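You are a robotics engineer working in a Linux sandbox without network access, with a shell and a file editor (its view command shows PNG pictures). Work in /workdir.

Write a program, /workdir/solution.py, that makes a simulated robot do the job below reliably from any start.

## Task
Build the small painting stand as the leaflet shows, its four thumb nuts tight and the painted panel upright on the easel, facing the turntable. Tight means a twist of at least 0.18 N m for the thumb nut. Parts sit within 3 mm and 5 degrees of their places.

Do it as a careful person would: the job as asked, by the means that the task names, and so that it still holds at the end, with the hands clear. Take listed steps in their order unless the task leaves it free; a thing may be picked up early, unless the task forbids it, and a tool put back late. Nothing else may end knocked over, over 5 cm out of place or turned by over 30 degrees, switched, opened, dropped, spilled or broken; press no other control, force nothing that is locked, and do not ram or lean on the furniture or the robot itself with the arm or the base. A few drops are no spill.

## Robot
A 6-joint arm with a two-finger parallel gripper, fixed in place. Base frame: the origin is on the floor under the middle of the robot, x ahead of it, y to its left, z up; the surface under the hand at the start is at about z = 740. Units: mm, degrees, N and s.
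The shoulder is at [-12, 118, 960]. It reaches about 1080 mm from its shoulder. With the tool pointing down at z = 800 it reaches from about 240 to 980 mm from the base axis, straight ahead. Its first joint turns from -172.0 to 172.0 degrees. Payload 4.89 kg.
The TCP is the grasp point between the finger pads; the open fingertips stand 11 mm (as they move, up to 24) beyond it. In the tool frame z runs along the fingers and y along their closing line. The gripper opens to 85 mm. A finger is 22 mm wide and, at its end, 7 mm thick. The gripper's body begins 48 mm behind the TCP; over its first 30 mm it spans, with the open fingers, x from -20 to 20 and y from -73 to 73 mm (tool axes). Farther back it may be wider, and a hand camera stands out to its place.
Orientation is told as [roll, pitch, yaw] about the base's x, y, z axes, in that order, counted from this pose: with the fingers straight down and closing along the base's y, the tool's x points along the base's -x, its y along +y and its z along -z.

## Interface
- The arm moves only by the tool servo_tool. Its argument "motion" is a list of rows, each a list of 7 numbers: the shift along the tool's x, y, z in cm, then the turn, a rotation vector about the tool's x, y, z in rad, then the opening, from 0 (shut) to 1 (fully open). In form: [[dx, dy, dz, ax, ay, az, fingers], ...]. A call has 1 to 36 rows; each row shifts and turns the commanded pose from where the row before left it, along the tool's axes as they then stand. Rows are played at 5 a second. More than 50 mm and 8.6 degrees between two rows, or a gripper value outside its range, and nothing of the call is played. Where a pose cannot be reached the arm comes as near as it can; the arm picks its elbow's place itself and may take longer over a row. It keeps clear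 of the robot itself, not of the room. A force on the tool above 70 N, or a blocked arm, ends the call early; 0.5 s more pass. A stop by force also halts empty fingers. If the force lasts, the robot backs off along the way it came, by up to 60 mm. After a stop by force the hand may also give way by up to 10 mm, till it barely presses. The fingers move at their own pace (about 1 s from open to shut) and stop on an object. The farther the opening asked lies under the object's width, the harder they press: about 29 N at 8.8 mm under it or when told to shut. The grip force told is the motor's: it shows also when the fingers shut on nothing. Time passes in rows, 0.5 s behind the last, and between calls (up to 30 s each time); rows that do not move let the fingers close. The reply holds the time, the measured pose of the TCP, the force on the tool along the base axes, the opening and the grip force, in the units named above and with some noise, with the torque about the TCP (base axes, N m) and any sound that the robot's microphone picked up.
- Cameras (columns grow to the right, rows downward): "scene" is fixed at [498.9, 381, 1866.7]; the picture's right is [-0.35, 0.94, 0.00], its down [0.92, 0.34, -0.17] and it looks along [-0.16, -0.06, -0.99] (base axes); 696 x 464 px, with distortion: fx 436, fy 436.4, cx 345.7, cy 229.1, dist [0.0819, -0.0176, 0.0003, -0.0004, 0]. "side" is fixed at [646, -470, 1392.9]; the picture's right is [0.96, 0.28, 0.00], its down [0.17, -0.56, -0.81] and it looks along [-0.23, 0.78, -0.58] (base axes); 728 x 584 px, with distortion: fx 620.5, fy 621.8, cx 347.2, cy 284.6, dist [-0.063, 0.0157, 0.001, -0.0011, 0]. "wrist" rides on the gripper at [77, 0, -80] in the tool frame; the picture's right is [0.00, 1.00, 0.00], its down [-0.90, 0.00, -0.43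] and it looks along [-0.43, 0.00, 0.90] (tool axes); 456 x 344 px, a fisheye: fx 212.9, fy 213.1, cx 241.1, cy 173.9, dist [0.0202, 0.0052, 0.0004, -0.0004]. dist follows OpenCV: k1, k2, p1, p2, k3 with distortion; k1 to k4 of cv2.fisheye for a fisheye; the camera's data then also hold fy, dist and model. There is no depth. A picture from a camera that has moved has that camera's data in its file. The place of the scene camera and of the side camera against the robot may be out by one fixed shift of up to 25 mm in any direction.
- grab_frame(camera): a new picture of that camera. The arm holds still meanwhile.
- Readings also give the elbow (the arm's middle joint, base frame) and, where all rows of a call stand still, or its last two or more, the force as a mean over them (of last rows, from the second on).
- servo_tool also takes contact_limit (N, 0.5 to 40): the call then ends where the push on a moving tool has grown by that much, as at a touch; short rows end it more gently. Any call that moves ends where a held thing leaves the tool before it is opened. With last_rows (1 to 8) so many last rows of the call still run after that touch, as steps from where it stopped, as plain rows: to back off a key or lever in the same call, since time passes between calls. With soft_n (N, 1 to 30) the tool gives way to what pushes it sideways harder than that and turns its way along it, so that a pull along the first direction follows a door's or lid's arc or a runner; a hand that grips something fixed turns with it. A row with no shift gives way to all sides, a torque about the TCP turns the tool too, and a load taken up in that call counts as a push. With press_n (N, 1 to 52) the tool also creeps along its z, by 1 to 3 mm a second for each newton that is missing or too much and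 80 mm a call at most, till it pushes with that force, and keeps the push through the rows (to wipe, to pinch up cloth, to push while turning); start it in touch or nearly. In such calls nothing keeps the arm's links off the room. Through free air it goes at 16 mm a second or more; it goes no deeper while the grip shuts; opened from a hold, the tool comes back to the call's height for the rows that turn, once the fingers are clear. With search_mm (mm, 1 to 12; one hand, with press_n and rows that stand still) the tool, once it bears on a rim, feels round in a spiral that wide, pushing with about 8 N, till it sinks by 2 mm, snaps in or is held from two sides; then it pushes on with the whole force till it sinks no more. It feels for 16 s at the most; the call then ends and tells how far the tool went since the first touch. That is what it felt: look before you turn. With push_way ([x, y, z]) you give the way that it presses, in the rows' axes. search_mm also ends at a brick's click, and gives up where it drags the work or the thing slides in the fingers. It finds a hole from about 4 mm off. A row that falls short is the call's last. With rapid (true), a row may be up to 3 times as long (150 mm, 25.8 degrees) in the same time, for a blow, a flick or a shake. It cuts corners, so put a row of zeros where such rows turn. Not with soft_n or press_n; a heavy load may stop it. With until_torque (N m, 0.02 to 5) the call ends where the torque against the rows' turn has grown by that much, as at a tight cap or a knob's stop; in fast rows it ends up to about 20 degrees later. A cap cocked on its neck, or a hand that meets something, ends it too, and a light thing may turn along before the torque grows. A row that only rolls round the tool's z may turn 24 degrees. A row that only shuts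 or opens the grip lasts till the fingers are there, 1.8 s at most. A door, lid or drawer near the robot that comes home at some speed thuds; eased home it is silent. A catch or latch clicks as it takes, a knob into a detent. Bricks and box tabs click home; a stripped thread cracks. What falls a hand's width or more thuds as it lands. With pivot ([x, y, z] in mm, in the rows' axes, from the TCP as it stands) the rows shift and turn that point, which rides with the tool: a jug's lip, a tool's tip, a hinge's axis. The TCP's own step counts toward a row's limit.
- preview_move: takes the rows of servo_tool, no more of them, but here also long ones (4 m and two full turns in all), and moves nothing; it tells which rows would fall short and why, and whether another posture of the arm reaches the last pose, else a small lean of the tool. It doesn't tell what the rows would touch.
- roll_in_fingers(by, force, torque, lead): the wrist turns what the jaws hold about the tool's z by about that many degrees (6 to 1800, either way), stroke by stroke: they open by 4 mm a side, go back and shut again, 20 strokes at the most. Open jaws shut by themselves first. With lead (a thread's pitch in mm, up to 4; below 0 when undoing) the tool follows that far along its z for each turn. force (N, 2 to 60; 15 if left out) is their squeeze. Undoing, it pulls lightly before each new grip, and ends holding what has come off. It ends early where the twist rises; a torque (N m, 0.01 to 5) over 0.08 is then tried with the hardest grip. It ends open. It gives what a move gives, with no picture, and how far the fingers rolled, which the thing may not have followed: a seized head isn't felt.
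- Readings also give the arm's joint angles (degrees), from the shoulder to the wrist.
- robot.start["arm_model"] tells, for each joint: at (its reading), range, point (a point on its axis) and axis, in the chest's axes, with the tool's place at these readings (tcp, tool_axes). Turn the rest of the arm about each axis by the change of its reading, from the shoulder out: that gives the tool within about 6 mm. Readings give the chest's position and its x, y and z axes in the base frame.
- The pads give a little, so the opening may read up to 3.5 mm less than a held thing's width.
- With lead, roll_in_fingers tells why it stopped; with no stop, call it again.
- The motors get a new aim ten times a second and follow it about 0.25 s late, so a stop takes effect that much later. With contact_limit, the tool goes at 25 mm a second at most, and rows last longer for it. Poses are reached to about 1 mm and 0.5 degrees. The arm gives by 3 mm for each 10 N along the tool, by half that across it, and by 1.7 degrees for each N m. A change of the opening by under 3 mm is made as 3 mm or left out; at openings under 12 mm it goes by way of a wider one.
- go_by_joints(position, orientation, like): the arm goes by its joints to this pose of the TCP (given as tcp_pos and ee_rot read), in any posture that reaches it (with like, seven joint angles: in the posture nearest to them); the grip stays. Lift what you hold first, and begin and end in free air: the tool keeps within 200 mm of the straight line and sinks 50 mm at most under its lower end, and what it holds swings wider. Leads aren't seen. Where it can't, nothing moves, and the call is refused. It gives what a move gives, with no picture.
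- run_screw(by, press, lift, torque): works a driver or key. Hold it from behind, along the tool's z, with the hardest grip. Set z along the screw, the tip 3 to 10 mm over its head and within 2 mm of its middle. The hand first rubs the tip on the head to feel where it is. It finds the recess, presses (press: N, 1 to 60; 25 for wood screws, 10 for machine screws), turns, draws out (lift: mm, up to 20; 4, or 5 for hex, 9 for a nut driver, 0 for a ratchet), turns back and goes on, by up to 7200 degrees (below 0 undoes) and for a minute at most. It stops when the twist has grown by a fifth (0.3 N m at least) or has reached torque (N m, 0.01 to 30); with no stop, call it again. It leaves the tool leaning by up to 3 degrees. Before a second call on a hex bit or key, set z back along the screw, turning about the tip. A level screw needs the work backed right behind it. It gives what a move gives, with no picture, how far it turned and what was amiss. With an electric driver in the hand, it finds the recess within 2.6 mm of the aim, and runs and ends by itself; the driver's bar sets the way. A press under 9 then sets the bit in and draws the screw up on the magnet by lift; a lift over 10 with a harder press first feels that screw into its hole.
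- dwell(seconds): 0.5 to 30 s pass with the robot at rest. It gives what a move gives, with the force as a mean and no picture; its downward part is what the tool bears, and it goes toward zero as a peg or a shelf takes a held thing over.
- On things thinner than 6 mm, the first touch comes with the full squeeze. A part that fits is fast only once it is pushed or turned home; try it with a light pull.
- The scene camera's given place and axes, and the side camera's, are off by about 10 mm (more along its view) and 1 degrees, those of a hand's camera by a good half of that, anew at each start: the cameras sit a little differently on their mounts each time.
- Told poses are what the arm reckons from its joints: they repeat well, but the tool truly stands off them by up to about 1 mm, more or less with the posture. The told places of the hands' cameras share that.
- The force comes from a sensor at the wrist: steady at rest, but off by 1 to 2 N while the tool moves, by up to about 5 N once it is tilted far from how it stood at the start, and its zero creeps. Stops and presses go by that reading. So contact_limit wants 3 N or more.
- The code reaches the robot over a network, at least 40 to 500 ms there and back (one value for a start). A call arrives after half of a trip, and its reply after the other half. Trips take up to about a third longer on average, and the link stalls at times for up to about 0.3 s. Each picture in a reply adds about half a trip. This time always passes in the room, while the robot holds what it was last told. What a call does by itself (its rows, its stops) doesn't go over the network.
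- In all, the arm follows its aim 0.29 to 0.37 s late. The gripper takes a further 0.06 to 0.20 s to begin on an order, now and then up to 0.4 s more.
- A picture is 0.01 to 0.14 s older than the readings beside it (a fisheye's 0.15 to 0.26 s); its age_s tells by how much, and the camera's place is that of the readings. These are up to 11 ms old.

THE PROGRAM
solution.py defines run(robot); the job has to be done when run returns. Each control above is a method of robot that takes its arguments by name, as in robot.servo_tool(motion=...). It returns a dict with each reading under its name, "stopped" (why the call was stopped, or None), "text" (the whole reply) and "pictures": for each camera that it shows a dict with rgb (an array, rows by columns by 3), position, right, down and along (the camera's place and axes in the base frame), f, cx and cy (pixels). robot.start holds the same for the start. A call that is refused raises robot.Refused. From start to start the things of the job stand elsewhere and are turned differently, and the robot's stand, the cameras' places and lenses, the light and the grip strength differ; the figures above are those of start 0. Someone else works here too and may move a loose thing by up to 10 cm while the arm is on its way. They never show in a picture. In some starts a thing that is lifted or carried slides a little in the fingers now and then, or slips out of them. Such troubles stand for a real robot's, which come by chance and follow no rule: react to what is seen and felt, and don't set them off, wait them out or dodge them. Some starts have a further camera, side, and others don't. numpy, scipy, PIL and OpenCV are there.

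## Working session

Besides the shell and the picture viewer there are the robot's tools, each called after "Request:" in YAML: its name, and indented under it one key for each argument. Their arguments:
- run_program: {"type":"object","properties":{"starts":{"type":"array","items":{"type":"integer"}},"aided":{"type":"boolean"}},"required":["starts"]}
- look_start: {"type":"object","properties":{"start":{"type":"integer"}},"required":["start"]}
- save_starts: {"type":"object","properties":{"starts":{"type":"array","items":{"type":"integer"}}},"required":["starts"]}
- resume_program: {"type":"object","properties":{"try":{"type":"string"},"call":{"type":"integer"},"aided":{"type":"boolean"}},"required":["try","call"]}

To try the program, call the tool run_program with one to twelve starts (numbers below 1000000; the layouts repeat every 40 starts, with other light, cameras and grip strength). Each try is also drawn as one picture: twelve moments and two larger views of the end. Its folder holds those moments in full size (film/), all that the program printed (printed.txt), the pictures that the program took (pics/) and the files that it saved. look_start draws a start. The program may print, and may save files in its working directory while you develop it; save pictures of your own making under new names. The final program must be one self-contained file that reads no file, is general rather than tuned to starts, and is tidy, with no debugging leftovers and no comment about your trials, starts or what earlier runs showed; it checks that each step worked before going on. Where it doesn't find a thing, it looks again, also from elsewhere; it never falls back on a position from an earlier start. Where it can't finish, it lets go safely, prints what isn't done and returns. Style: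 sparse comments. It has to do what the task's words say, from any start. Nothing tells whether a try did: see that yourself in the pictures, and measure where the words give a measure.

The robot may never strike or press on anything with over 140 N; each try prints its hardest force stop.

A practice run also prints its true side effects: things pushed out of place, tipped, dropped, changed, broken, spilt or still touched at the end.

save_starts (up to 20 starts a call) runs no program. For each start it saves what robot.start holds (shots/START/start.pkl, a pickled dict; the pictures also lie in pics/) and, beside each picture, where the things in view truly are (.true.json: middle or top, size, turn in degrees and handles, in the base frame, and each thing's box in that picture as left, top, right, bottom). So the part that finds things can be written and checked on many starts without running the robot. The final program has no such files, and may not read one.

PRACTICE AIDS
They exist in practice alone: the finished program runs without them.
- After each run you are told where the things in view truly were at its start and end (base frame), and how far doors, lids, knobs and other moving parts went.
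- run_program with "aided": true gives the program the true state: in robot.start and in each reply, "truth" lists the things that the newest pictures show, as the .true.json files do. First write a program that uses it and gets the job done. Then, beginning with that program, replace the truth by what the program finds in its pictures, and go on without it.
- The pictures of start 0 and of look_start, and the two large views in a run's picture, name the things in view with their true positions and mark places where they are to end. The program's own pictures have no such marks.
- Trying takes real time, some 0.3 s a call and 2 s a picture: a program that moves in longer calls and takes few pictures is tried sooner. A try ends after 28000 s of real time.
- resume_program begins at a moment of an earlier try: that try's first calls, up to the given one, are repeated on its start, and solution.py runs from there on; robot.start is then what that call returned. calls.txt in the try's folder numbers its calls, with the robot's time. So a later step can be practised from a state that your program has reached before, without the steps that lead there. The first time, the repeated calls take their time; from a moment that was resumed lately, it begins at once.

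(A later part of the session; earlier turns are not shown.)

Request:
run_program:
  starts: [67,71,72,73,74,75,77,78,79,81,83,86]

```text
start 67: the program ran to its end; ended at 1766 s after 715 calls; force stops 0; side effects: none; picture: runs/031_start67/film.png
truly, at the start (base frame, mm): steel base plate middle [427.0, 461.0, 772.0], turned 129.0 degrees; truss rib middle [439.0, 242.0, 768.0], turned -45.0 degrees; truss rib middle [468.0, 214.0, 768.0], turned -45.0 degrees; deck plate middle [225.0, 631.0, 758.0], turned -45.0 degrees; ring arm middle [743.0, 243.0, 757.0], turned -51.0 degrees; easel cheek middle [500.0, 189.0, 812.0], turned -45.0 degrees; easel cheek middle [528.0, 161.0, 812.0], turned -45.0 degrees; cross bar middle [563.0, 280.0, 762.0], turned -45.0 degrees; cross bar middle [614.0, 496.0, 751.0], turned -46.0 degrees; small turntable middle [85.0, 749.0, 754.0], turned -46.0 degrees; rinse cup middle [354.0, 585.0, 766.0], turned -135.0 degrees; palette dish middle [294.0, 826.0, 749.0], turned 35.0 degrees; painted panel middle [624.0, 341.0, 834.0], turned -45.0 degrees; thumb nut middle [-9.0, 611.0, 748.0], turned 29.0 degrees; thumb nut middle [94.0, 523.0, 748.0], turned 153.0 degrees; thumb nut middle [363.0, 728.0, 748.0], turned -59.0 degrees
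truly, at the end (base frame, mm): steel base plate middle [427.0, 461.0, 772.0], turned 129.0 degrees; truss rib middle [384.0, 516.0, 761.0], turned -51.0 degrees; truss rib middle [471.0, 406.0, 761.0], turned -51.0 degrees; deck plate middle [427.0, 461.0, 781.0], turned 129.0 degrees; ring arm middle [364.0, 540.0, 787.0], turned 128.0 degrees; easel cheek middle [348.0, 459.0, 839.0], turned 129.0 degrees; easel cheek middle [408.0, 384.0, 839.0], turned 129.0 degrees; cross bar middle [356.0, 403.0, 824.0], turned 129.0 degrees; cross bar middle [370.0, 415.0, 896.0], turned 129.0 degrees; small turntable middle [472.0, 496.0, 787.0], turned -66.0 degrees; rinse cup middle [387.0, 576.0, 790.0], turned -141.0 degrees; palette dish middle [328.0, 523.0, 794.0], turned 13.0 degrees; painted panel middle [384.0, 426.0, 882.0], turned 129.0 degrees; thumb nut middle [454.0, 572.0, 798.0], turned 7.0 degrees; thumb nut middle [541.0, 462.0, 793.0], turned 69.0 degrees; thumb nut middle [400.0, 350.0, 793.0], turned -101.0 degrees
The painting stand is built.

start 71: the program ran to its end; ended at 603 s after 246 calls; force stops 0; side effects: none; picture: runs/031_start71/film.png
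truly, at the start (base frame, mm): steel base plate middle [416.0, 372.0, 772.0], turned -44.0 degrees; truss rib middle [498.0, 239.0, 768.0], turned -54.0 degrees; truss rib middle [521.0, 206.0, 768.0], turned -54.0 degrees; deck plate middle [310.0, 545.0, 758.0], turned -46.0 degrees; ring arm middle [750.0, 120.0, 757.0], turned -45.0 degrees; easel cheek middle [549.0, 177.0, 812.0], turned -54.0 degrees; easel cheek middle [573.0, 145.0, 812.0], turned -54.0 degrees; cross bar middle [693.0, 423.0, 751.0], turned -26.0 degrees; cross bar middle [597.0, 375.0, 751.0], turned -116.0 degrees; small turntable middle [203.0, 419.0, 750.0], turned -176.0 degrees; rinse cup middle [377.0, 758.0, 766.0], turned 108.0 degrees; palette dish middle [330.0, 826.0, 749.0], turned 51.0 degrees; painted panel middle [696.0, 307.0, 834.0], turned -54.0 degrees; thumb nut middle [224.0, 784.0, 753.0], turned -146.0 degrees; thumb nut middle [251.0, 306.0, 748.0], turned 114.0 degrees; thumb nut middle [419.0, 643.0, 748.0], turned -46.0 degrees
truly, at the end (base frame, mm): steel base plate middle [417.0, 373.0, 772.0], turned -45.0 degrees; truss rib middle [456.0, 334.0, 754.0], turned 136.0 degrees; truss rib middle [368.0, 422.0, 761.0], turned -45.0 degrees; deck plate middle [418.0, 373.0, 773.0], turned -45.0 degrees; ring arm middle [750.0, 120.0, 757.0], turned -45.0 degrees; easel cheek middle [549.0, 177.0, 812.0], turned -54.0 degrees; easel cheek middle [573.0, 145.0, 812.0], turned -54.0 degrees; cross bar middle [693.0, 423.0, 751.0], turned -26.0 degrees; cross bar middle [597.0, 375.0, 751.0], turned -116.0 degrees; small turntable middle [203.0, 419.0, 750.0], turned -176.0 degrees; rinse cup middle [377.0, 758.0, 766.0], turned 108.0 degrees; palette dish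 middle [330.0, 826.0, 749.0], turned 51.0 degrees; painted panel middle [695.0, 307.0, 834.0], turned -54.0 degrees; thumb nut middle [224.0, 784.0, 753.0], turned -146.0 degrees; thumb nut middle [251.0, 306.0, 748.0], turned 114.0 degrees; thumb nut middle [419.0, 643.0, 748.0], turned -46.0 degrees
Stopped, as it does not sit in its place. Not done: fitting 1 x deck, fitting 1 x ring, fitting 4 x nut, fitting 2 x cheek, fitting 2 x bar, fitting 1 x cup, fitting 1 x dish, fitting 1 x turntable, fitting 1 x panel, tightening the nuts.

start 72: the program ran to its end; ended at 1531 s after 644 calls; force stops 0; side effects: none; picture: runs/031_start72/film.png
truly, at the start (base frame, mm): steel base plate middle [499.0, 460.0, 772.0], turned -40.0 degrees; truss rib middle [589.0, 267.0, 768.0], turned -45.0 degrees; truss rib middle [617.0, 238.0, 768.0], turned -45.0 degrees; deck plate middle [361.0, 644.0, 758.0], turned -44.0 degrees; ring arm middle [837.0, 207.0, 757.0], turned -46.0 degrees; easel cheek middle [650.0, 214.0, 812.0], turned -45.0 degrees; easel cheek middle [678.0, 186.0, 812.0], turned -45.0 degrees; cross bar middle [704.0, 427.0, 751.0], turned -136.0 degrees; cross bar middle [694.0, 557.0, 751.0], turned 152.0 degrees; small turntable middle [231.0, 721.0, 754.0], turned -45.0 degrees; rinse cup middle [222.0, 539.0, 766.0], turned -46.0 degrees; palette dish middle [280.0, 771.0, 762.0], turned -45.0 degrees; painted panel middle [773.0, 366.0, 834.0], turned -45.0 degrees; thumb nut middle [330.0, 414.0, 748.0], turned 161.0 degrees; thumb nut middle [186.0, 773.0, 748.0], turned -164.0 degrees; thumb nut middle [277.0, 511.0, 748.0], turned -30.0 degrees
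truly, at the end (base frame, mm): steel base plate middle [498.0, 461.0, 772.0], turned -39.0 degrees; truss rib middle [553.0, 416.0, 761.0], turned -39.0 degrees; truss rib middle [444.0, 505.0, 761.0], turned -39.0 degrees; deck plate middle [498.0, 462.0, 781.0], turned -39.0 degrees; ring arm middle [577.0, 398.0, 787.0], turned -39.0 degrees; easel cheek middle [575.0, 479.0, 839.0], turned -39.0 degrees; easel cheek middle [500.0, 540.0, 839.0], turned -39.0 degrees; cross bar middle [545.0, 518.0, 896.0], turned 141.0 degrees; cross bar middle [555.0, 532.0, 824.0], turned 141.0 degrees; small turntable middle [231.0, 721.0, 754.0], turned -45.0 degrees; rinse cup middle [222.0, 539.0, 766.0], turned -46.0 degrees; palette dish middle [280.0, 771.0, 762.0], turned -45.0 degrees; painted panel middle [773.0, 366.0, 834.0], turned -45.0 degrees; thumb nut middle [501.0, 575.0, 793.0], turned 152.0 degrees; thumb nut middle [610.0, 486.0, 798.0], turned 82.0 degrees; thumb nut middle [387.0, 435.0, 793.0], turned -116.0 degrees
Stopped, as it is not to be found. Not done: fitting 1 x cup, fitting 1 x dish, fitting 1 x turntable, fitting 1 x panel.

start 73: the program ran to its end; ended at 1660 s after 716 calls; force stops 0; side effects: none; picture: runs/031_start73/film.png
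truly, at the start (base frame, mm): steel base plate middle [410.0, 424.0, 772.0], turned 118.0 degrees; truss rib middle [435.0, 200.0, 768.0], turned -49.0 degrees; truss rib middle [462.0, 170.0, 768.0], turned -49.0 degrees; deck plate middle [239.0, 565.0, 758.0], turned -48.0 degrees; ring arm middle [690.0, 102.0, 757.0], turned -44.0 degrees; easel cheek middle [493.0, 144.0, 812.0], turned -49.0 degrees; easel cheek middle [519.0, 114.0, 812.0], turned -49.0 degrees; cross bar middle [313.0, 265.0, 751.0], turned 152.0 degrees; cross bar middle [719.0, 295.0, 751.0], turned -65.0 degrees; small turntable middle [111.0, 682.0, 754.0], turned -43.0 degrees; rinse cup middle [252.0, 879.0, 764.0], turned -25.0 degrees; palette dish middle [19.0, 578.0, 762.0], turned 130.0 degrees; painted panel middle [626.0, 287.0, 834.0], turned -49.0 degrees; thumb nut middle [173.0, 353.0, 748.0], turned -24.0 degrees; thumb nut middle [112.0, 415.0, 748.0], turned 119.0 degrees; thumb nut middle [48.0, 450.0, 748.0], turned -176.0 degrees
truly, at the end (base frame, mm): steel base plate middle [410.0, 423.0, 772.0], turned 118.0 degrees; truss rib middle [376.0, 485.0, 761.0], turned -62.0 degrees; truss rib middle [442.0, 361.0, 761.0], turned -62.0 degrees; deck plate middle [410.0, 423.0, 781.0], turned 118.0 degrees; ring arm middle [361.0, 512.0, 787.0], turned 118.0 degrees; easel cheek middle [378.0, 351.0, 839.0], turned 118.0 degrees; easel cheek middle [332.0, 436.0, 839.0], turned 118.0 degrees; cross bar middle [346.0, 388.0, 896.0], turned -62.0 degrees; cross bar middle [330.0, 379.0, 824.0], turned 118.0 degrees; small turntable middle [461.0, 450.0, 787.0], turned -88.0 degrees; rinse cup middle [389.0, 543.0, 790.0], turned -6.0 degrees; palette dish middle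 [321.0, 501.0, 794.0], turned 100.0 degrees; painted panel middle [361.0, 397.0, 882.0], turned 118.0 degrees; thumb nut middle [297.0, 442.0, 798.0], turned -56.0 degrees; thumb nut middle [456.0, 528.0, 798.0], turned 59.0 degrees; thumb nut middle [522.0, 404.0, 793.0], turned 117.0 degrees
solution.py:251: UserWarning: Gimbal lock detected. Setting third angle to zero since it is not possible to uniquely determine all angles.
  with open('log.txt', 'a') as f: f.write(f'{CLOCK[1]:3d} {CLOCK[0]:5.0f} ' + ' '.join(' '.join(show(v).split()) for v in a) + '\n')  #D
The painting stand is built.

start 74: the program ran to its end; ended at 1579 s after 742 calls; force stops 0; side effects: none; picture: runs/031_start74/film.png
truly, at the start (base frame, mm): steel base plate middle [313.0, 381.0, 772.0], turned 8.0 degrees; truss rib middle [413.0, 241.0, 768.0], turned -46.0 degrees; truss rib middle [441.0, 212.0, 768.0], turned -46.0 degrees; deck plate middle [195.0, 606.0, 758.0], turned -47.0 degrees; ring arm middle [669.0, 177.0, 757.0], turned -41.0 degrees; easel cheek middle [473.0, 188.0, 812.0], turned -46.0 degrees; easel cheek middle [501.0, 159.0, 812.0], turned -46.0 degrees; cross bar middle [640.0, 373.0, 751.0], turned -49.0 degrees; cross bar middle [565.0, 306.0, 762.0], turned -46.0 degrees; small turntable middle [82.0, 477.0, 750.0], turned 147.0 degrees; rinse cup middle [284.0, 790.0, 766.0], turned 127.0 degrees; palette dish middle [131.0, 803.0, 761.0], turned 143.0 degrees; painted panel middle [598.0, 338.0, 834.0], turned -46.0 degrees; thumb nut middle [-104.0, 624.0, 748.0], turned -33.0 degrees; thumb nut middle [10.0, 532.0, 748.0], turned -106.0 degrees; thumb nut middle [171.0, 877.0, 748.0], turned -139.0 degrees
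truly, at the end (base frame, mm): steel base plate middle [312.0, 380.0, 772.0], turned 8.0 degrees; truss rib middle [381.0, 390.0, 761.0], turned 8.0 degrees; truss rib middle [242.0, 370.0, 761.0], turned 8.0 degrees; deck plate middle [311.0, 381.0, 781.0], turned 8.0 degrees; ring arm middle [411.0, 395.0, 787.0], turned 8.0 degrees; easel cheek middle [255.0, 435.0, 839.0], turned 8.0 degrees; easel cheek middle [350.0, 449.0, 839.0], turned 8.0 degrees; cross bar middle [298.0, 471.0, 824.0], turned 8.0 degrees; cross bar middle [301.0, 453.0, 896.0], turned 8.0 degrees; small turntable middle [319.0, 323.0, 787.0], turned 110.0 degrees; rinse cup middle [431.0, 357.0, 790.0], turned 91.0 degrees; palette dish middle [413.0, 435.0, 794.0], turned 106.0 degrees; painted panel middle [303.0, 435.0, 882.0], turned 8.0 degrees; thumb nut middle [255.0, 281.0, 793.0], turned -137.0 degrees; thumb nut middle [394.0, 301.0, 798.0], turned 166.0 degrees; thumb nut middle [229.0, 459.0, 793.0], turned -164.0 degrees
The painting stand is built.

start 75: the program ran to its end; ended at 1722 s after 757 calls; force stops 0; side effects: none; picture: runs/031_start75/film.png
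truly, at the start (base frame, mm): steel base plate middle [508.0, 484.0, 772.0], turned 30.0 degrees; truss rib middle [489.0, 225.0, 768.0], turned -46.0 degrees; truss rib middle [517.0, 196.0, 768.0], turned -46.0 degrees; deck plate middle [253.0, 569.0, 758.0], turned -44.0 degrees; ring arm middle [692.0, 121.0, 757.0], turned -51.0 degrees; easel cheek middle [549.0, 172.0, 812.0], turned -46.0 degrees; easel cheek middle [577.0, 143.0, 812.0], turned -46.0 degrees; cross bar middle [764.0, 337.0, 751.0], turned -93.0 degrees; cross bar middle [416.0, 349.0, 751.0], turned -47.0 degrees; small turntable middle [247.0, 361.0, 750.0], turned 50.0 degrees; rinse cup middle [337.0, 831.0, 764.0], turned -96.0 degrees; palette dish middle [204.0, 837.0, 761.0], turned 98.0 degrees; painted panel middle [675.0, 322.0, 834.0], turned -46.0 degrees; thumb nut middle [128.0, 733.0, 760.0], turned -106.0 degrees; thumb nut middle [99.0, 640.0, 760.0], turned -72.0 degrees; thumb nut middle [182.0, 674.0, 753.0], turned 63.0 degrees
truly, at the end (base frame, mm): steel base plate middle [507.0, 484.0, 772.0], turned 30.0 degrees; truss rib middle [568.0, 519.0, 761.0], turned 30.0 degrees; truss rib middle [447.0, 449.0, 761.0], turned 30.0 degrees; deck plate middle [507.0, 484.0, 781.0], turned 29.0 degrees; ring arm middle [594.0, 534.0, 787.0], turned 29.0 degrees; easel cheek middle [518.0, 561.0, 839.0], turned 30.0 degrees; easel cheek middle [435.0, 514.0, 839.0], turned 29.0 degrees; cross bar middle [471.0, 547.0, 896.0], turned -151.0 degrees; cross bar middle [462.0, 563.0, 824.0], turned 29.0 degrees; small turntable middle [535.0, 433.0, 787.0], turned 32.0 degrees; rinse cup middle [628.0, 506.0, 790.0], turned 123.0 degrees; palette dish middle [583.0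, 573.0, 794.0], turned 67.0 degrees; painted panel middle [480.0, 532.0, 882.0], turned 29.0 degrees; thumb nut middle [613.0, 440.0, 798.0], turned 178.0 degrees; thumb nut middle [524.0, 597.0, 798.0], turned -140.0 degrees; thumb nut middle [491.0, 371.0, 793.0], turned 174.0 degrees
The painting stand is built.

start 77: the program ran to its end; ended at 1540 s after 690 calls; force stops 0; side effects: none; picture: runs/031_start77/film.png
truly, at the start (base frame, mm): steel base plate middle [447.0, 488.0, 772.0], turned -40.0 degrees; truss rib middle [515.0, 304.0, 768.0], turned -46.0 degrees; truss rib middle [543.0, 275.0, 768.0], turned -46.0 degrees; deck plate middle [312.0, 652.0, 758.0], turned -43.0 degrees; ring arm middle [786.0, 238.0, 757.0], turned -56.0 degrees; easel cheek middle [575.0, 251.0, 812.0], turned -46.0 degrees; easel cheek middle [603.0, 222.0, 812.0], turned -46.0 degrees; cross bar middle [715.0, 514.0, 751.0], turned -40.0 degrees; cross bar middle [823.0, 417.0, 751.0], turned 113.0 degrees; small turntable middle [217.0, 781.0, 754.0], turned -41.0 degrees; rinse cup middle [524.0, 706.0, 766.0], turned -125.0 degrees; palette dish middle [438.0, 780.0, 749.0], turned -165.0 degrees; painted panel middle [701.0, 401.0, 834.0], turned -46.0 degrees; thumb nut middle [278.0, 435.0, 748.0], turned -53.0 degrees; thumb nut middle [235.0, 892.0, 748.0], turned 96.0 degrees; thumb nut middle [229.0, 522.0, 748.0], turned -20.0 degrees
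truly, at the end (base frame, mm): steel base plate middle [447.0, 489.0, 772.0], turned -40.0 degrees; truss rib middle [500.0, 444.0, 761.0], turned -40.0 degrees; truss rib middle [393.0, 534.0, 761.0], turned -40.0 degrees; deck plate middle [447.0, 489.0, 781.0], turned -40.0 degrees; ring arm middle [524.0, 424.0, 787.0], turned -40.0 degrees; easel cheek middle [451.0, 568.0, 839.0], turned -40.0 degrees; easel cheek middle [524.0, 506.0, 839.0], turned -40.0 degrees; cross bar middle [495.0, 545.0, 896.0], turned -40.0 degrees; cross bar middle [506.0, 559.0, 824.0], turned -40.0 degrees; small turntable middle [409.0, 445.0, 787.0], turned -67.0 degrees; rinse cup middle [509.0, 384.0, 790.0], turned -151.0 degrees; palette dish middle [556.0, 449.0, 794.0], turned -161.0 degrees; painted panel middle [482.0, 531.0, 882.0], turned -40.0 degrees; thumb nut middle [335.0, 465.0, 793.0], turned -80.0 degrees; thumb nut middle [451.0, 603.0, 793.0], turned -5.0 degrees; thumb nut middle [558.0, 512.0, 798.0], turned -59.0 degrees
The painting stand is built.

start 78: the program ran to its end; ended at 1643 s after 727 calls; force stops 0; side effects: none; picture: runs/031_start78/film.png
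truly, at the start (base frame, mm): steel base plate middle [406.0, 395.0, 772.0], turned -47.0 degrees; truss rib middle [483.0, 161.0, 768.0], turned -45.0 degrees; truss rib middle [511.0, 132.0, 768.0], turned -45.0 degrees; deck plate middle [257.0, 536.0, 758.0], turned -49.0 degrees; ring arm middle [713.0, 61.0, 757.0], turned -49.0 degrees; easel cheek middle [544.0, 108.0, 812.0], turned -45.0 degrees; easel cheek middle [572.0, 80.0, 812.0], turned -45.0 degrees; cross bar middle [596.0, 354.0, 751.0], turned -160.0 degrees; cross bar middle [741.0, 272.0, 751.0], turned 145.0 degrees; small turntable middle [118.0, 617.0, 754.0], turned -42.0 degrees; rinse cup middle [267.0, 794.0, 766.0], turned 137.0 degrees; palette dish middle [107.0, 454.0, 749.0], turned 8.0 degrees; painted panel middle [667.0, 260.0, 834.0], turned -45.0 degrees; thumb nut middle [235.0, 250.0, 748.0], turned -80.0 degrees; thumb nut middle [182.0, 357.0, 748.0], turned 104.0 degrees; thumb nut middle [235.0, 339.0, 748.0], turned -9.0 degrees
truly, at the end (base frame, mm): steel base plate middle [405.0, 395.0, 772.0], turned -47.0 degrees; truss rib middle [453.0, 344.0, 761.0], turned -47.0 degrees; truss rib middle [357.0, 446.0, 761.0], turned 133.0 degrees; deck plate middle [406.0, 396.0, 781.0], turned -47.0 degrees; ring arm middle [474.0, 322.0, 787.0], turned -47.0 degrees; easel cheek middle [484.0, 403.0, 839.0], turned -47.0 degrees; easel cheek middle [418.0, 473.0, 839.0], turned -47.0 degrees; cross bar middle [472.0, 457.0, 824.0], turned -47.0 degrees; cross bar middle [459.0, 445.0, 896.0], turned -47.0 degrees; small turntable middle [363.0, 356.0, 787.0], turned -76.0 degrees; rinse cup middle [455.0, 284.0, 790.0], turned 89.0 degrees; palette dish middle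 [510.0, 342.0, 794.0], turned -8.0 degrees; painted panel middle [445.0, 433.0, 882.0], turned -47.0 degrees; thumb nut middle [423.0, 507.0, 793.0], turned -98.0 degrees; thumb nut middle [519.0, 405.0, 798.0], turned 54.0 degrees; thumb nut middle [292.0, 385.0, 793.0], turned -31.0 degrees
The painting stand is built.

start 79: the program ran to its end; ended at 803 s after 314 calls; force stops 0; side effects: none; picture: runs/031_start79/film.png
truly, at the start (base frame, mm): steel base plate middle [503.0, 568.0, 772.0], turned 128.0 degrees; truss rib middle [479.0, 293.0, 768.0], turned -43.0 degrees; truss rib middle [508.0, 265.0, 768.0], turned -43.0 degrees; deck plate middle [260.0, 666.0, 758.0], turned -45.0 degrees; ring arm middle [708.0, 217.0, 757.0], turned -41.0 degrees; easel cheek middle [542.0, 242.0, 812.0], turned -43.0 degrees; easel cheek middle [571.0, 215.0, 812.0], turned -43.0 degrees; cross bar middle [569.0, 457.0, 751.0], turned 47.0 degrees; cross bar middle [387.0, 356.0, 751.0], turned 38.0 degrees; small turntable middle [190.0, 802.0, 754.0], turned -44.0 degrees; rinse cup middle [350.0, 801.0, 766.0], turned -25.0 degrees; palette dish middle [313.0, 511.0, 749.0], turned -135.0 degrees; painted panel middle [660.0, 398.0, 834.0], turned -43.0 degrees; thumb nut middle [236.0, 934.0, 748.0], turned 174.0 degrees; thumb nut middle [240.0, 829.0, 760.0], turned -131.0 degrees; thumb nut middle [78.0, 595.0, 748.0], turned -23.0 degrees
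truly, at the end (base frame, mm): steel base plate middle [503.0, 568.0, 772.0], turned 128.0 degrees; truss rib middle [460.0, 624.0, 761.0], turned -52.0 degrees; truss rib middle [546.0, 513.0, 761.0], turned -52.0 degrees; deck plate middle [503.0, 569.0, 781.0], turned 128.0 degrees; ring arm middle [441.0, 647.0, 788.0], turned 128.0 degrees; easel cheek middle [541.0, 243.0, 812.0], turned -43.0 degrees; easel cheek middle [570.0, 215.0, 812.0], turned -43.0 degrees; cross bar middle [569.0, 457.0, 751.0], turned 47.0 degrees; cross bar middle [387.0, 356.0, 751.0], turned 38.0 degrees; small turntable middle [190.0, 802.0, 754.0], turned -44.0 degrees; rinse cup middle [350.0, 801.0, 766.0], turned -25.0 degrees; palette dish middle [313.0, 511.0, 749.0], turned -135.0 degrees; painted panel middle [659.0, 398.0, 834.0], turned -43.0 degrees; thumb nut middle [236.0, 934.0, 748.0], turned 174.0 degrees; thumb nut middle [263.0, 852.0, 760.0], turned -131.0 degrees; thumb nut middle [78.0, 595.0, 748.0], turned -23.0 degrees
Stopped, as it does not sit in its place. Not done: fitting 4 x nut, fitting 2 x cheek, fitting 2 x bar, fitting 1 x cup, fitting 1 x dish, fitting 1 x turntable, fitting 1 x panel, tightening the nuts.

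start 81: the program ran to its end; ended at 1681 s after 705 calls; force stops 0; side effects: none; picture: runs/031_start81/film.png
truly, at the start (base frame, mm): steel base plate middle [348.0, 407.0, 772.0], turned 132.0 degrees; truss rib middle [448.0, 267.0, 768.0], turned -45.0 degrees; truss rib middle [476.0, 238.0, 768.0], turned -45.0 degrees; deck plate middle [233.0, 607.0, 758.0], turned -53.0 degrees; ring arm middle [627.0, 117.0, 757.0], turned -47.0 degrees; easel cheek middle [508.0, 214.0, 812.0], turned -45.0 degrees; easel cheek middle [537.0, 186.0, 812.0], turned -45.0 degrees; cross bar middle [602.0, 509.0, 751.0], turned 169.0 degrees; cross bar middle [506.0, 463.0, 751.0], turned 140.0 degrees; small turntable middle [133.0, 460.0, 750.0], turned -94.0 degrees; rinse cup middle [223.0, 907.0, 766.0], turned -149.0 degrees; palette dish middle [322.0, 792.0, 749.0], turned -114.0 degrees; painted panel middle [632.0, 366.0, 834.0], turned -45.0 degrees; thumb nut middle [78.0, 817.0, 753.0], turned 45.0 degrees; thumb nut middle [149.0, 776.0, 760.0], turned 95.0 degrees; thumb nut middle [75.0, 498.0, 748.0], turned 47.0 degrees
truly, at the end (base frame, mm): steel base plate middle [347.0, 406.0, 772.0], turned 132.0 degrees; truss rib middle [301.0, 458.0, 761.0], turned -48.0 degrees; truss rib middle [394.0, 353.0, 761.0], turned -48.0 degrees; deck plate middle [347.0, 405.0, 781.0], turned 132.0 degrees; ring arm middle [280.0, 481.0, 787.0], turned 132.0 degrees; easel cheek middle [332.0, 328.0, 839.0], turned 131.0 degrees; easel cheek middle [269.0, 400.0, 839.0], turned 132.0 degrees; cross bar middle [279.0, 345.0, 824.0], turned -49.0 degrees; cross bar middle [292.0, 357.0, 896.0], turned -49.0 degrees; small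 turntable middle [390.0, 444.0, 787.0], turned -127.0 degrees; rinse cup middle [299.0, 518.0, 790.0], turned 177.0 degrees; palette dish middle [244.0, 461.0, 794.0], turned -131.0 degrees; painted panel middle [306.0, 369.0, 882.0], turned 131.0 degrees; thumb nut middle [461.0, 414.0, 793.0], turned 176.0 degrees; thumb nut middle [233.0, 399.0, 798.0], turned 44.0 degrees; thumb nut middle [326.0, 294.0, 793.0], turned -6.0 degrees
The painting stand is built.

start 83: the program ran to its end; ended at 1468 s after 720 calls; force stops 0; side effects: none; picture: runs/031_start83/film.png
truly, at the start (base frame, mm): steel base plate middle [348.0, 415.0, 772.0], turned -65.0 degrees; truss rib middle [389.0, 233.0, 768.0], turned -48.0 degrees; truss rib middle [415.0, 203.0, 768.0], turned -48.0 degrees; deck plate middle [195.0, 585.0, 758.0], turned -45.0 degrees; ring arm middle [600.0, 99.0, 757.0], turned -37.0 degrees; easel cheek middle [447.0, 178.0, 812.0], turned -48.0 degrees; easel cheek middle [473.0, 148.0, 812.0], turned -48.0 degrees; cross bar middle [598.0, 442.0, 751.0], turned 158.0 degrees; cross bar middle [544.0, 292.0, 762.0], turned -48.0 degrees; small turntable middle [277.0, 744.0, 750.0], turned -74.0 degrees; rinse cup middle [348.0, 693.0, 766.0], turned -126.0 degrees; palette dish middle [269.0, 871.0, 757.0], turned -18.0 degrees; painted panel middle [578.0, 323.0, 834.0], turned -48.0 degrees; thumb nut middle [52.0, 515.0, 748.0], turned -13.0 degrees; thumb nut middle [102.0, 742.0, 760.0], turned 143.0 degrees; thumb nut middle [192.0, 332.0, 748.0], turned 178.0 degrees
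truly, at the end (base frame, mm): steel base plate middle [347.0, 414.0, 772.0], turned -65.0 degrees; truss rib middle [376.0, 351.0, 761.0], turned -65.0 degrees; truss rib middle [318.0, 478.0, 761.0], turned -65.0 degrees; deck plate middle [348.0, 415.0, 781.0], turned -65.0 degrees; ring arm middle [390.0, 323.0, 787.0], turned -65.0 degrees; easel cheek middle [424.0, 397.0, 839.0], turned -65.0 degrees; easel cheek middle [385.0, 485.0, 839.0], turned -66.0 degrees; cross bar middle [431.0, 453.0, 824.0], turned -66.0 degrees; cross bar middle [414.0, 445.0, 896.0], turned 114.0 degrees; small turntable middle [295.0, 390.0, 787.0], turned -95.0 degrees; rinse cup middle [360.0, 293.0, 790.0], turned -146.0 degrees; palette dish middle [430.0, 331.0, 794.0], turned -37.0 degrees; painted panel middle [398.0, 438.0, 882.0], turned -66.0 degrees; thumb nut middle [458.0, 388.0, 798.0], turned -92.0 degrees; thumb nut middle [295.0, 313.0, 798.0], turned 17.0 degrees; thumb nut middle [236.0, 440.0, 793.0], turned 156.0 degrees
The painting stand is built.

start 86: the program ran to its end; ended at 2118 s after 1096 calls; force stops 0; side effects: none; picture: runs/031_start86/film.png
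truly, at the start (base frame, mm): steel base plate middle [409.0, 537.0, 772.0], turned 32.0 degrees; truss rib middle [392.0, 283.0, 768.0], turned -43.0 degrees; truss rib middle [422.0, 256.0, 768.0], turned -43.0 degrees; deck plate middle [184.0, 645.0, 758.0], turned -50.0 degrees; ring arm middle [645.0, 225.0, 757.0], turned -46.0 degrees; easel cheek middle [455.0, 233.0, 812.0], turned -43.0 degrees; easel cheek middle [484.0, 206.0, 812.0], turned -43.0 degrees; cross bar middle [644.0, 457.0, 751.0], turned -56.0 degrees; cross bar middle [542.0, 356.0, 762.0], turned -43.0 degrees; small turntable middle [212.0, 925.0, 750.0], turned 170.0 degrees; rinse cup middle [94.0, 791.0, 778.0], turned -123.0 degrees; palette dish middle [103.0, 489.0, 749.0], turned 70.0 degrees; painted panel middle [573.0, 390.0, 834.0], turned -43.0 degrees; thumb nut middle [-77.0, 715.0, 748.0], turned 81.0 degrees; thumb nut middle [84.0, 885.0, 752.0], turned -94.0 degrees; thumb nut middle [180.0, 424.0, 748.0], turned 35.0 degrees
truly, at the end (base frame, mm): steel base plate middle [409.0, 537.0, 772.0], turned 33.0 degrees; truss rib middle [468.0, 575.0, 761.0], turned 33.0 degrees; truss rib middle [350.0, 500.0, 761.0], turned 32.0 degrees; deck plate middle [409.0, 538.0, 781.0], turned 33.0 degrees; ring arm middle [493.0, 592.0, 787.0], turned 32.0 degrees; easel cheek middle [335.0, 565.0, 839.0], turned 32.0 degrees; easel cheek middle [416.0, 616.0, 839.0], turned 33.0 degrees; cross bar middle [360.0, 615.0, 824.0], turned -148.0 degrees; cross bar middle [369.0, 599.0, 896.0], turned 32.0 degrees; small turntable middle [439.0, 489.0, 787.0], turned 142.0 degrees; rinse cup middle [527.0, 566.0, 790.0], turned -166.0 degrees; palette dish middle [480.0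, 630.0, 794.0], turned 45.0 degrees; painted panel middle [378.0, 584.0, 882.0], turned 32.0 degrees; thumb nut middle [301.0, 575.0, 793.0], turned -8.0 degrees; thumb nut middle [398.0, 424.0, 793.0], turned -179.0 degrees; thumb nut middle [516.0, 499.0, 798.0], turned -7.0 degrees
The painting stand is built.
```

```bash
cd /workdir && cat lg.sh; cut -c1-230 runs/031_start71/log.txt | grep -v ' pic ' | head -120
```

```text
#!/bin/sh
# ./lg.sh run [pattern] [width]
grep -v -E "^ *[0-9]+ +[0-9]+ (board|ring|rack|rib|cheek|panel|turntable|cup|dish|bar|nut|pic) " /workdir/runs/$1/log.txt | grep -E "${2:-.}" | sed 's/-0\. /0 /g; s/\. / /g; s/\[ /[/g; s/ \]/]/g; s/^ *//; s/the commanded pose is now the measured one//; s/the tool went since the first touch//; s/ it sank and bears again, or is held from two sides/sank/' | cut -c1-${3:-260}
 30    60 board <[172.4 638.2 751.6 -0. -0. -42.2] d[-3.8 -0.1 -0.3 -0. 0. -2.2] e0.56 c0.53 s1.86 n700>
 30    60 ring <[728.4 142.7 759.6 0. -0. -45.4] d[-2. -1.7 -0.3 0. -0. -0.4] e0.98 c0.87 s2.72 n1212>
 30    60 rack <[591.9 232.9 758.1 0. 0. -54.2] d[3.8 2.6 0.3 0. 0. 0.8] e0.78 c0.25 s1.81 n1298>
 30    60 rib <[497.6 238.7 758.1 0.2 -0.4 -54.1] d[-0.1 -0.2 -0.1 -0.2 -0.4 0.2] e0.84 c0.83 s0.84 n488>
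 30    60 rib <[520.8 206.6 758.1 0.4 0.2 -54.1] d[-0.2 0. -0. 0.4 -0.2 0.1] e0.82 c0.79 s0.80 n463>
 30    60 cheek <[549.7 177.5 758.1 0.1 -0. -54.6] d[ 0.4 -0. -0. 0. -0.1 -0.3] e0.78 c0.60 s0.69 n613>
 30    60 cheek <[572.7 145. 758.1 -0. 0.1 -53.7] d[ 0.2 -0.2 -0. 0. 0.1 0.5] e0.86 c0.64 s0.75 n742>
 30    60 panel <[699.3 310.3 744.9 2.9 0.1 -54.3] d[-3.7 -2.7 -0. 1.7 -2.3 -0.1] e0.84 c0.30 s0.57 n588>
 30    60 turntable <[203.5 419.2 739.3 0.4 -1.4 0. ] d[-0.3 -0.7 -0.5 0.4 -1.4 0. ] e1.00 c0.84 s0.92 n376>
 30    60 cup <[377.7 760. 738.2 2.1 -1.2 -0.1] d[-1.5 -3.3 -1.7 2.1 -1.2 -0.1] e0.74 c0.76 s0.69 n450>
 30    60 dish <[328.9 826.5 738.9 -1.8 1.2 -0.1] d[ 0.5 4.5 -0.9 -1.8 1.2 -0. ] e0.74 c0.77 s0.75 n329>
 30    60 bar <[596.9 375.5 739.1 -0.9 -0.7 64. ] d[ 0.5 3.2 -0.7 0.2 -1.1 0.1] e0.94 c0.73 s0.83 n438>
 30    60 bar <[692.9 423.2 740.1 0.1 0. 154.5] d[ 1.7 0.9 0.2 -0.1 0. -2.2] e0.88 c0.67 s0.77 n465>
 30    60 nut <[418.7 643.7 739.9 1.2 -1. 0. ] d[-0. 1.2 0.1 1.2 -1. 0. ] e0.98 c0.73 s0.86 n421>
 30    60 nut <[146.2 651.9 751.8 -0. -0.5 -0. ] d[ 2.5 -2.9 0.2 -0. -0.5 -0. ] e0.96 c0.67 s0.82 n430>
 30    60 nut <[ 228.4 778.1 751.5 89. -0. -144.4] d[ 0.1 2.2 -1.1 0.8 0.7 -9.4] e0.87 c0.71 s0.77 n395>
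 30    60 nut <[251.1 306.4 739.9 0.4 -0.6 -0. ] d[-0.1 -0.9 0. 0.4 -0.6 0. ] e0.97 c0.53 s0.75 n414>
 36   105 fix [ 4.1 -4.2 0.2 -0.4 0.5 0.3] [416.2 372.4 750.9 -0. 0. -44.4]
 36   105 fix [ 3.5 -4.8 -0. -0.5 0.6 0.3] [416.4 372.5 750.9 0. 0. -44.4]
 36   105 STEP 0 rib cpu 50.32
 40   117 inspect rib <[497.9 238.8 757.4 -0. -0. -54.3] d[-0.1 0.2 0. -0. 0. -0. ] e0.98 c0.89 s0.94 n171>
 43   130 pick <[498.3 239.4 757.3 0. -0. 125.7] d[ 0.4 0.6 -0.1 0. 0. -0.1] e1.00 c0.90 s0.95 n83> 0.05 [ 0. 0. 34.2 180. 0. 90. ] [ 497.9 238.8 791.6 -180. -0. -144.3] False [466.4 323.5 750.9 -0. -0. 135.6]
 48   140 grip 6.10 33.20 [0.8 0.2 0.3] [-0.6 0.4 -0.1 0.1 -0.1 0.1]
 52   146 stand base <[416.7 372.7 751. -0. 0. -44.3] d[ 0.3 0.2 0.1 -0. 0. 0.1] e0.90 c0.80 s0.85 n276>
 53   149 entry False 8.85 [ 0.3 -0.8 8.9 -0.1 -0.1 -0. ] [ 0.8 0.1 -0.1]
 54   152 down True -0.45 [ 0.3 -0.9 -0.4 0. -0.1 -0. ] [0.5 0.2 0.4] [-0.1 0.1 0. ]
 57   156 stand base <[416.8 372.7 751.1 -0. 0. -44.3] d[ 0.2 0.1 0.2 -0. 0. 0. ] e0.94 c0.76 s0.85 n361>
 57   156 check rib <[467.3 324.7 750.1 -0.4 0.1 -44.4] d[ 0.6 1. -0.7 -0.2 0.3 -0.1] e0.95 c0.73 s0.84 n119> [ -0.3 0.7 -0.4 0. -0.1 180. ]
 57   156 STEP 1 rib cpu 60.04
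 63   170 inspect rib <[521.4 206.3 757.1 -0. -0. -54.4] d[ 0. -0. -0. -0. 0. 0.] e0.96 c0.89 s0.92 n171>
 66   178 pick <[521.7 206.6 757.1 0. -0. 125.8] d[0.3 0.3 0. 0. 0. 0.1] e1.00 c0.93 s0.97 n59> 2.46 [ 0. 30. 34.2 180. 0. 90. ] [ 497. 188.8 791.3 -180. -0. -144.4] False [366.6 421.6 750.9 -0. -0. 135.6]
 71   188 grip 6.10 32.90 [ 0.9 -0.1 0.4] [ 0.2 -0.1 0.3 0.2 -0. -0.1]
 75   195 stand base <[416.9 373.7 750.6 -0. 0. -44.4] d[ 0.3 1. -0.3 0. 0. -0.1] e0.85 c0.74 s0.79 n153>
 76   197 entry True 26.50 [ 0.1 6.4 26.1 0.7 -0. -0.1] [0.5 0.1 0.3]
 82   208 stand base <[417.4 373.7 751.2 0. -0. -44.9] d[ 0.4 -3. 0.4 -0. -0. 0.1] e0.94 c0.70 s0.82 n677>
 84   215 stand base <[417.2 374. 750.6 -0. 0. -44.8] d[-0.1 0.3 -0.3 0. 0. 0.1] e0.87 c0.76 s0.81 n154>
 85   217 entry True 13.90 [ 0.3 0.8 14. -0.2 -0.1 0.1] [-0.7 -0.9 -0.3]
 85   217 down True 13.90 [ 0.3 0.8 14. -0.2 -0.1 0.1] [-0.7 -0.9 -0.3] [-0.1 0.1 0. ]
 86   220 push {}  10.80 [ 0.2 0.6 11.3 -0.9 0. -0. ] [-4.2 -5.9 6.8]
 88   223 probe 1 [0.2 0.1 1.1 0. 0. 0. ] [-2.7 -2.8 2.9]
 90   226 probe 2 [-0.1 -0.6 0.4 -0.2 0.4 -0.1] [ 0. -0.1 0.5]
 94   232 stand base <[417.3 373.5 750.4 0. 0. -44.9] d[-0. -0.3 -0.4 0. 0. 0. ] e0.86 c0.76 s0.81 n179>
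 94   232 check rib <[368.4 423.7 750.8 0.1 -0.2 -44.8] d[ 0.7 0.6 -0. -0.1 -0.2 0. ] e1.00 c0.71 s0.85 n133> [ -0.2 -0.6 10.9 -0.8 0.1 180. ]
 94   232 STEP 2 deck cpu 65.69
100   244 inspect deck <[309.4 545.2 762. -0. 0. -45.7] d[-0. -0. 0. 0. 0. -0.] e1.00 c0.91 s0.95 n1122>
103   252 pick <[309.6 545.7 761.9 0. 0.1 -45.7] d[ 0.1 0.5 -0.2 0.1 0. 0. ] e1.00 c0.84 s0.92 n362> 0.05 [ 0. 2. 11.9 180. 0. -90. ] [ 310.9 546.6 774. 180. -0. -135.7] False [417.3 373.7 784.9 0. 0. -44.9]
108   263 grip 24.00 35.10 [ 0.4 -0.1 -0.4] [-0.5 0.3 -0. 0.1 0. 0.3]
112   269 hold <[417.3 374. 830.5 -0.2 0.1 -44.7] d[-0.1 0.3 0. -0.2 -0.2 -0.3] e0.99 c0.88 s0.93 n272> <[417.4 373.9 830.3 -0.4 0.3 -44.7] d[-0.2 0.2 0.3 -0.3 0. -0.3] e0.99 c0.89 s0.94 n272> [-0.1 0.2 -0.3 -0. 0.3 0.3]
112   269 stand base <[417.4 373.6 750.9 0. 0. -44.7] d[ 0.1 -0.1 -0. 0. -0. 0.1] e0.42 c-0.04 s0.19 n18>
113   272 entry False 30.76 [-0.4 0.1 30.8 -0.2 0.1 0.1] [ 0.6 -0.4 -3.6]
114   278 down True -0.44 [-0.4 0.5 -0.4 0.1 0.4 0.2] [ 0.7 -0.8 -1.5] [ 0.2 0.1 -0. ]
117   281 check deck <[418. 374. 778.5 -0.7 4.8 -44.5] d[ 0.5 0.5 -6.3 2.9 3.9 0.4] e0.68 c0.74 s0.71 n349> [-0.4 0.5 -0.4 0.1 0.4 0.2]
121   290 check deck <[418. 373.4 777.1 0. 6.6 -44.9] d[ 0.3 0. -7.7 4.7 4.7 -0.1] e0.98 c0.90 s0.94 n885> [-0.4 0.5 -0.4 0.1 0.4 0.2]
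123   300 check deck <[417.9 373.5 777. -0.1 6.6 -44.9] d[ 0.3 0.1 -7.8 4.6 4.7 -0. ] e0.96 c0.90 s0.93 n1412> [-0.4 0.5 -0.4 0.1 0.4 0.2]
123   300 TROUBLE Trouble('it does not sit in its place')
129   317 inspect deck <[417.7 373.4 776.7 -0.1 6.7 -44.9] d[ 0. -0. 0. 0. 0. -0.] e0.97 c0.86 s0.91 n1057>
132   326 pick <[417.8 373.6 777.2 0. 6.7 -44.8] d[ 0.1 0.2 0.5 0. -0.1 0. ] e0.98 c0.94 s0.96 n346> 0.35 [ 0. 2. 11.9 180. 0. -90. ] [ 420.1 373.9 788.5 173.3 -0.1 -134.9] False [417.3 373.7 784.9 0. 0. -44.9]
137   336 grip 24.00 34.50 [ 0.1 1.3 -0.2] [-0.2 0. -0.2 0.1 -0.1 -0.1]
142   342 hold <[417.7 374.2 830.3 -0.2 -0. -44.8] d[-0.3 0.1 -0. 0.1 0.1 -0. ] e0.99 c0.94 s0.97 n270> <[417.6 374.2 830.6 0. -0. -44.8] d[-0.2 0.1 -0.3 0.1 -0.1 -0. ] e0.99 c0.94 s0.97 n269> [-0.1 0.2 0.3 0.1 -0.1 0. ]
142   342 stand base <[417.5 373.4 750.9 0. -0. -44.8] d[ 0.2 -0.2 -0. -0. -0. 0.1] e0.43 c-0.04 s0.19 n17>
143   345 entry False 31.28 [-0.1 0.5 31.3 -0.2 -0. 0.1] [ 0.3 -0.9 -3.9]
144   351 down True -0.92 [-0.1 -0.1 -0.9 -0.1 0.2 0.1] [ 0.8 -0.1 -2.2] [0.1 0.1 0. ]
147   354 check deck <[417.7 373.8 778.4 -0.5 5.2 -44.6] d[ 0.2 0.4 -6.4 3.3 4.1 0.3] e0.73 c0.80 s0.77 n352> [-0.1 -0.1 -0.9 -0.1 0.2 0.1]
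151   363 check deck <[418. 373.2 777.5 -0. 7. -44.9] d[ 0.4 -0.1 -7.4 4.9 5. -0. ] e0.89 c0.87 s0.88 n884> [-0.1 -0.1 -0.9 -0.1 0.2 0.1]
153   373 check deck <[417.9 373.3 777.4 -0.1 6.7 -44.9] d[ 0.3 -0. -7.5 4.7 4.8 -0. ] e0.91 c0.85 s0.88 n1410> [-0.1 -0.1 -0.9 -0.1 0.2 0.1]
153   373 TROUBLE Trouble('it does not sit in its place')
159   390 inspect deck <[417.6 373.3 777.1 -0. 6.6 -44.8] d[ 0. -0. -0. 0. 0. -0.] e0.97 c0.87 s0.92 n1056>
162   398 pick <[417.9 373.3 777.3 0. 6.6 -44.8] d[ 0.4 0.1 0.2 0.1 -0. 0. ] e0.97 c0.93 s0.95 n347> 0.35 [ 0. 2. 11.9 180. 0. -90. ] [ 420. 373.7 789. 173.4 -0. -134.8] False [417.3 373.7 784.9 0. 0. -44.9]
167   409 grip 24.00 35.00 [ 0.3 -1.7 -0.1] [-0.6 -0.1 -0. 0. -0. 0.1]
172   414 hold <[417.2 373.8 831.3 0.1 -0.1 -44.9] d[-0.4 0.1 -0. 0.1 -0.1 -0.1] e0.99 c0.91 s0.95 n271> <[417.2 373.9 831.4 0.1 -0.2 -44.8] d[-0.4 0.1 -0. 0.1 -0.2 -0.1] e0.99 c0.91 s0.95 n270> [-0.1 0.4 0. 0.2 -0.1 0.1]
172   414 stand base <[417.4 373.6 750.9 0. 0. -44.8] d[ 0.1 -0.1 -0. 0. -0. 0.1] e0.43 c-0.04 s0.20 n18>
173   418 entry False 31.06 [-0.1 -0.2 31.1 0.1 -0.1 -0. ] [ 0.9 -0.7 -4.2]
174   424 down True -0.54 [-0.2 0.1 -0.5 -0. 0.6 -0. ] [ 0.7 -0.5 -2.9] [0.1 0.1 0. ]
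177   427 check deck <[418. 374.4 778.9 -1.1 4. -44.4] d[ 0.5 0.9 -5.9 2. 3.6 0.5] e0.58 c0.62 s0.60 n351> [-0.2 0.1 -0.5 -0. 0.6 -0. ]
181   436 check deck <[418. 373.5 777. -0. 6.7 -44.9] d[ 0.4 0.1 -7.9 4.7 4.8 -0. ] e0.98 c0.89 s0.94 n884> [-0.2 0.1 -0.5 -0. 0.6 -0. ]
183   446 check deck <[417.9 373.5 777. -0.1 6.6 -44.8] d[ 0.3 0.2 -7.9 4.6 4.8 0. ] e0.97 c0.87 s0.92 n1412> [-0.2 0.1 -0.5 -0. 0.6 -0. ]
183   446 TROUBLE Trouble('it does not sit in its place')
189   463 inspect deck <[417.9 373.5 777.2 -0.2 6.6 -44.8] d[ 0. -0. -0. 0. 0. -0.] e0.96 c0.87 s0.92 n1058>
192   471 pick <[418.2 373.6 777.1 -0. 6.6 -44.8] d[ 0.2 0.1 -0.1 0.1 -0.1 -0. ] e0.98 c0.93 s0.96 n348> 0.35 [ 0. 2. 11.9 180. 0. -90. ] [ 420.3 374. 789. 173.4 -0.2 -134.8] False [417.3 373.7 784.9 0. 0. -44.9]
197   481 grip 24.00 34.90 [ 1.2 -2.5 0.6] [-0. -0.1 -0.6 0.2 0.1 -0.1]
202   487 hold <[416.9 373.8 830.9 -0.1 0.1 -44.9] d[-0. 0.2 -0. -0. -0. 0. ] e0.99 c0.86 s0.93 n271> <[416.9 373.8 831. -0. 0.2 -44.9] d[ 0. 0.1 -0.2 -0. -0.1 0. ] e0.99 c0.86 s0.93 n271> [-0.1 -0. 0.1 0.1 0. -0. ]
202   487 stand base <[417.4 373.5 750.9 0. 0. -44.9] d[ 0.2 -0.2 -0. -0. -0. -0. ] e0.39 c-0.03 s0.18 n19>
203   490 entry False 31.46 [-0.2 -0. 31.5 -0.1 0.1 0. ] [-0.1 -0.3 -3.5]
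204   496 down True -1.34 [-0.3 0.2 -1.3 -0.1 0.6 0. ] [-0.1 -0.2 -2.2] [ 0.1 -0. 0. ]
207   500 check deck <[418.1 374.4 779.2 -1.2 3.8 -44.3] d[ 0.6 0.8 -5.6 1.8 3.5 0.6] e0.53 c0.58 s0.56 n350> [-0.3 0.2 -1.3 -0.1 0.6 0. ]
211   509 check deck <[418.1 373.3 776.7 -0.1 7. -44.8] d[ 0.4 -0. -8.1 4.9 5. 0. ] e0.96 c0.90 s0.93 n883> [-0.3 0.2 -1.3 -0.1 0.6 0. ]
213   518 check deck <[418. 373.3 776.7 -0.1 6.9 -44.8] d[ 0.3 -0. -8.1 4.8 5. 0. ] e0.95 c0.89 s0.92 n1411> [-0.3 0.2 -1.3 -0.1 0.6 0. ]
213   518 TROUBLE Trouble('it does not sit in its place')
219   536 inspect deck <[417.9 373.3 776.7 -0. 6.8 -44.8] d[-0. -0. -0. 0. 0. -0.] e0.97 c0.88 s0.93 n1058>
222   544 pick <[417.8 373.4 776.9 0. 6.9 -44.9] d[-0.1 0.1 0.2 0.1 0. -0. ] e0.97 c0.94 s0.95 n347> 0.36 [ 0. 2. 11.9 180. 0. -90. ] [ 420.3 373.7 788.5 173.2 -0. -134.8] False [417.3 373.7 784.9 0. 0. -44.9]
227   554 grip 24.00 35.00 [-1.6 -0.4 0.7] [-0.1 -0.2 -0.5 -0.1 0. -0. ]
232   560 hold <[417.5 373.9 830.5 0. -0.1 -44.7] d[-0.2 -0. -0. 0.2 0. -0. ] e0.98 c0.95 s0.96 n271> <[417.4 374. 830.7 0.2 -0.3 -44.7] d[-0.1 0.1 -4.2 0.3 -0.1 -0. ] e0.99 c0.95 s0.97 n270> [-0.1 0.1 0.2 0.1 -0.3 0. ]
232   560 stand base <[417.6 373.6 750.9 0. 0. -44.8] d[ 0.3 -0.1 0. 0. -0. 0.1] e0.41 c-0.01 s0.20 n18>
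233   563 entry False 31.10 [ 0. 0.1 31.1 0.1 -0.1 0.2] [ 0.1 -0.4 -3.7]
234   569 down True -0.30 [-0.4 0.3 -0.3 -0. 0. 0.2] [ 0.2 -0.4 -3.1] [0.1 0.1 0. ]
237   573 check deck <[418.4 373.6 777.4 -0.2 6.2 -44.6] d[ 0.8 0.2 -7.5 4.2 4.5 0.2] e0.97 c0.90 s0.93 n348> [-0.4 0.3 -0.3 -0. 0. 0.2]
241   581 check deck <[418.4 373.5 777.3 -0.1 6.4 -44.7] d[ 0.8 0.1 -7.5 4.5 4.6 0.1] e0.98 c0.88 s0.93 n880> [-0.4 0.3 -0.3 -0. 0. 0.2]
243   591 check deck <[418.3 373.5 777.3 -0.1 6.4 -44.7] d[ 0.7 0.1 -7.5 4.5 4.6 0.2] e0.96 c0.89 s0.92 n1408> [-0.4 0.3 -0.3 -0. 0. 0.2]
243   591 TROUBLE Trouble('it does not sit in its place')
```

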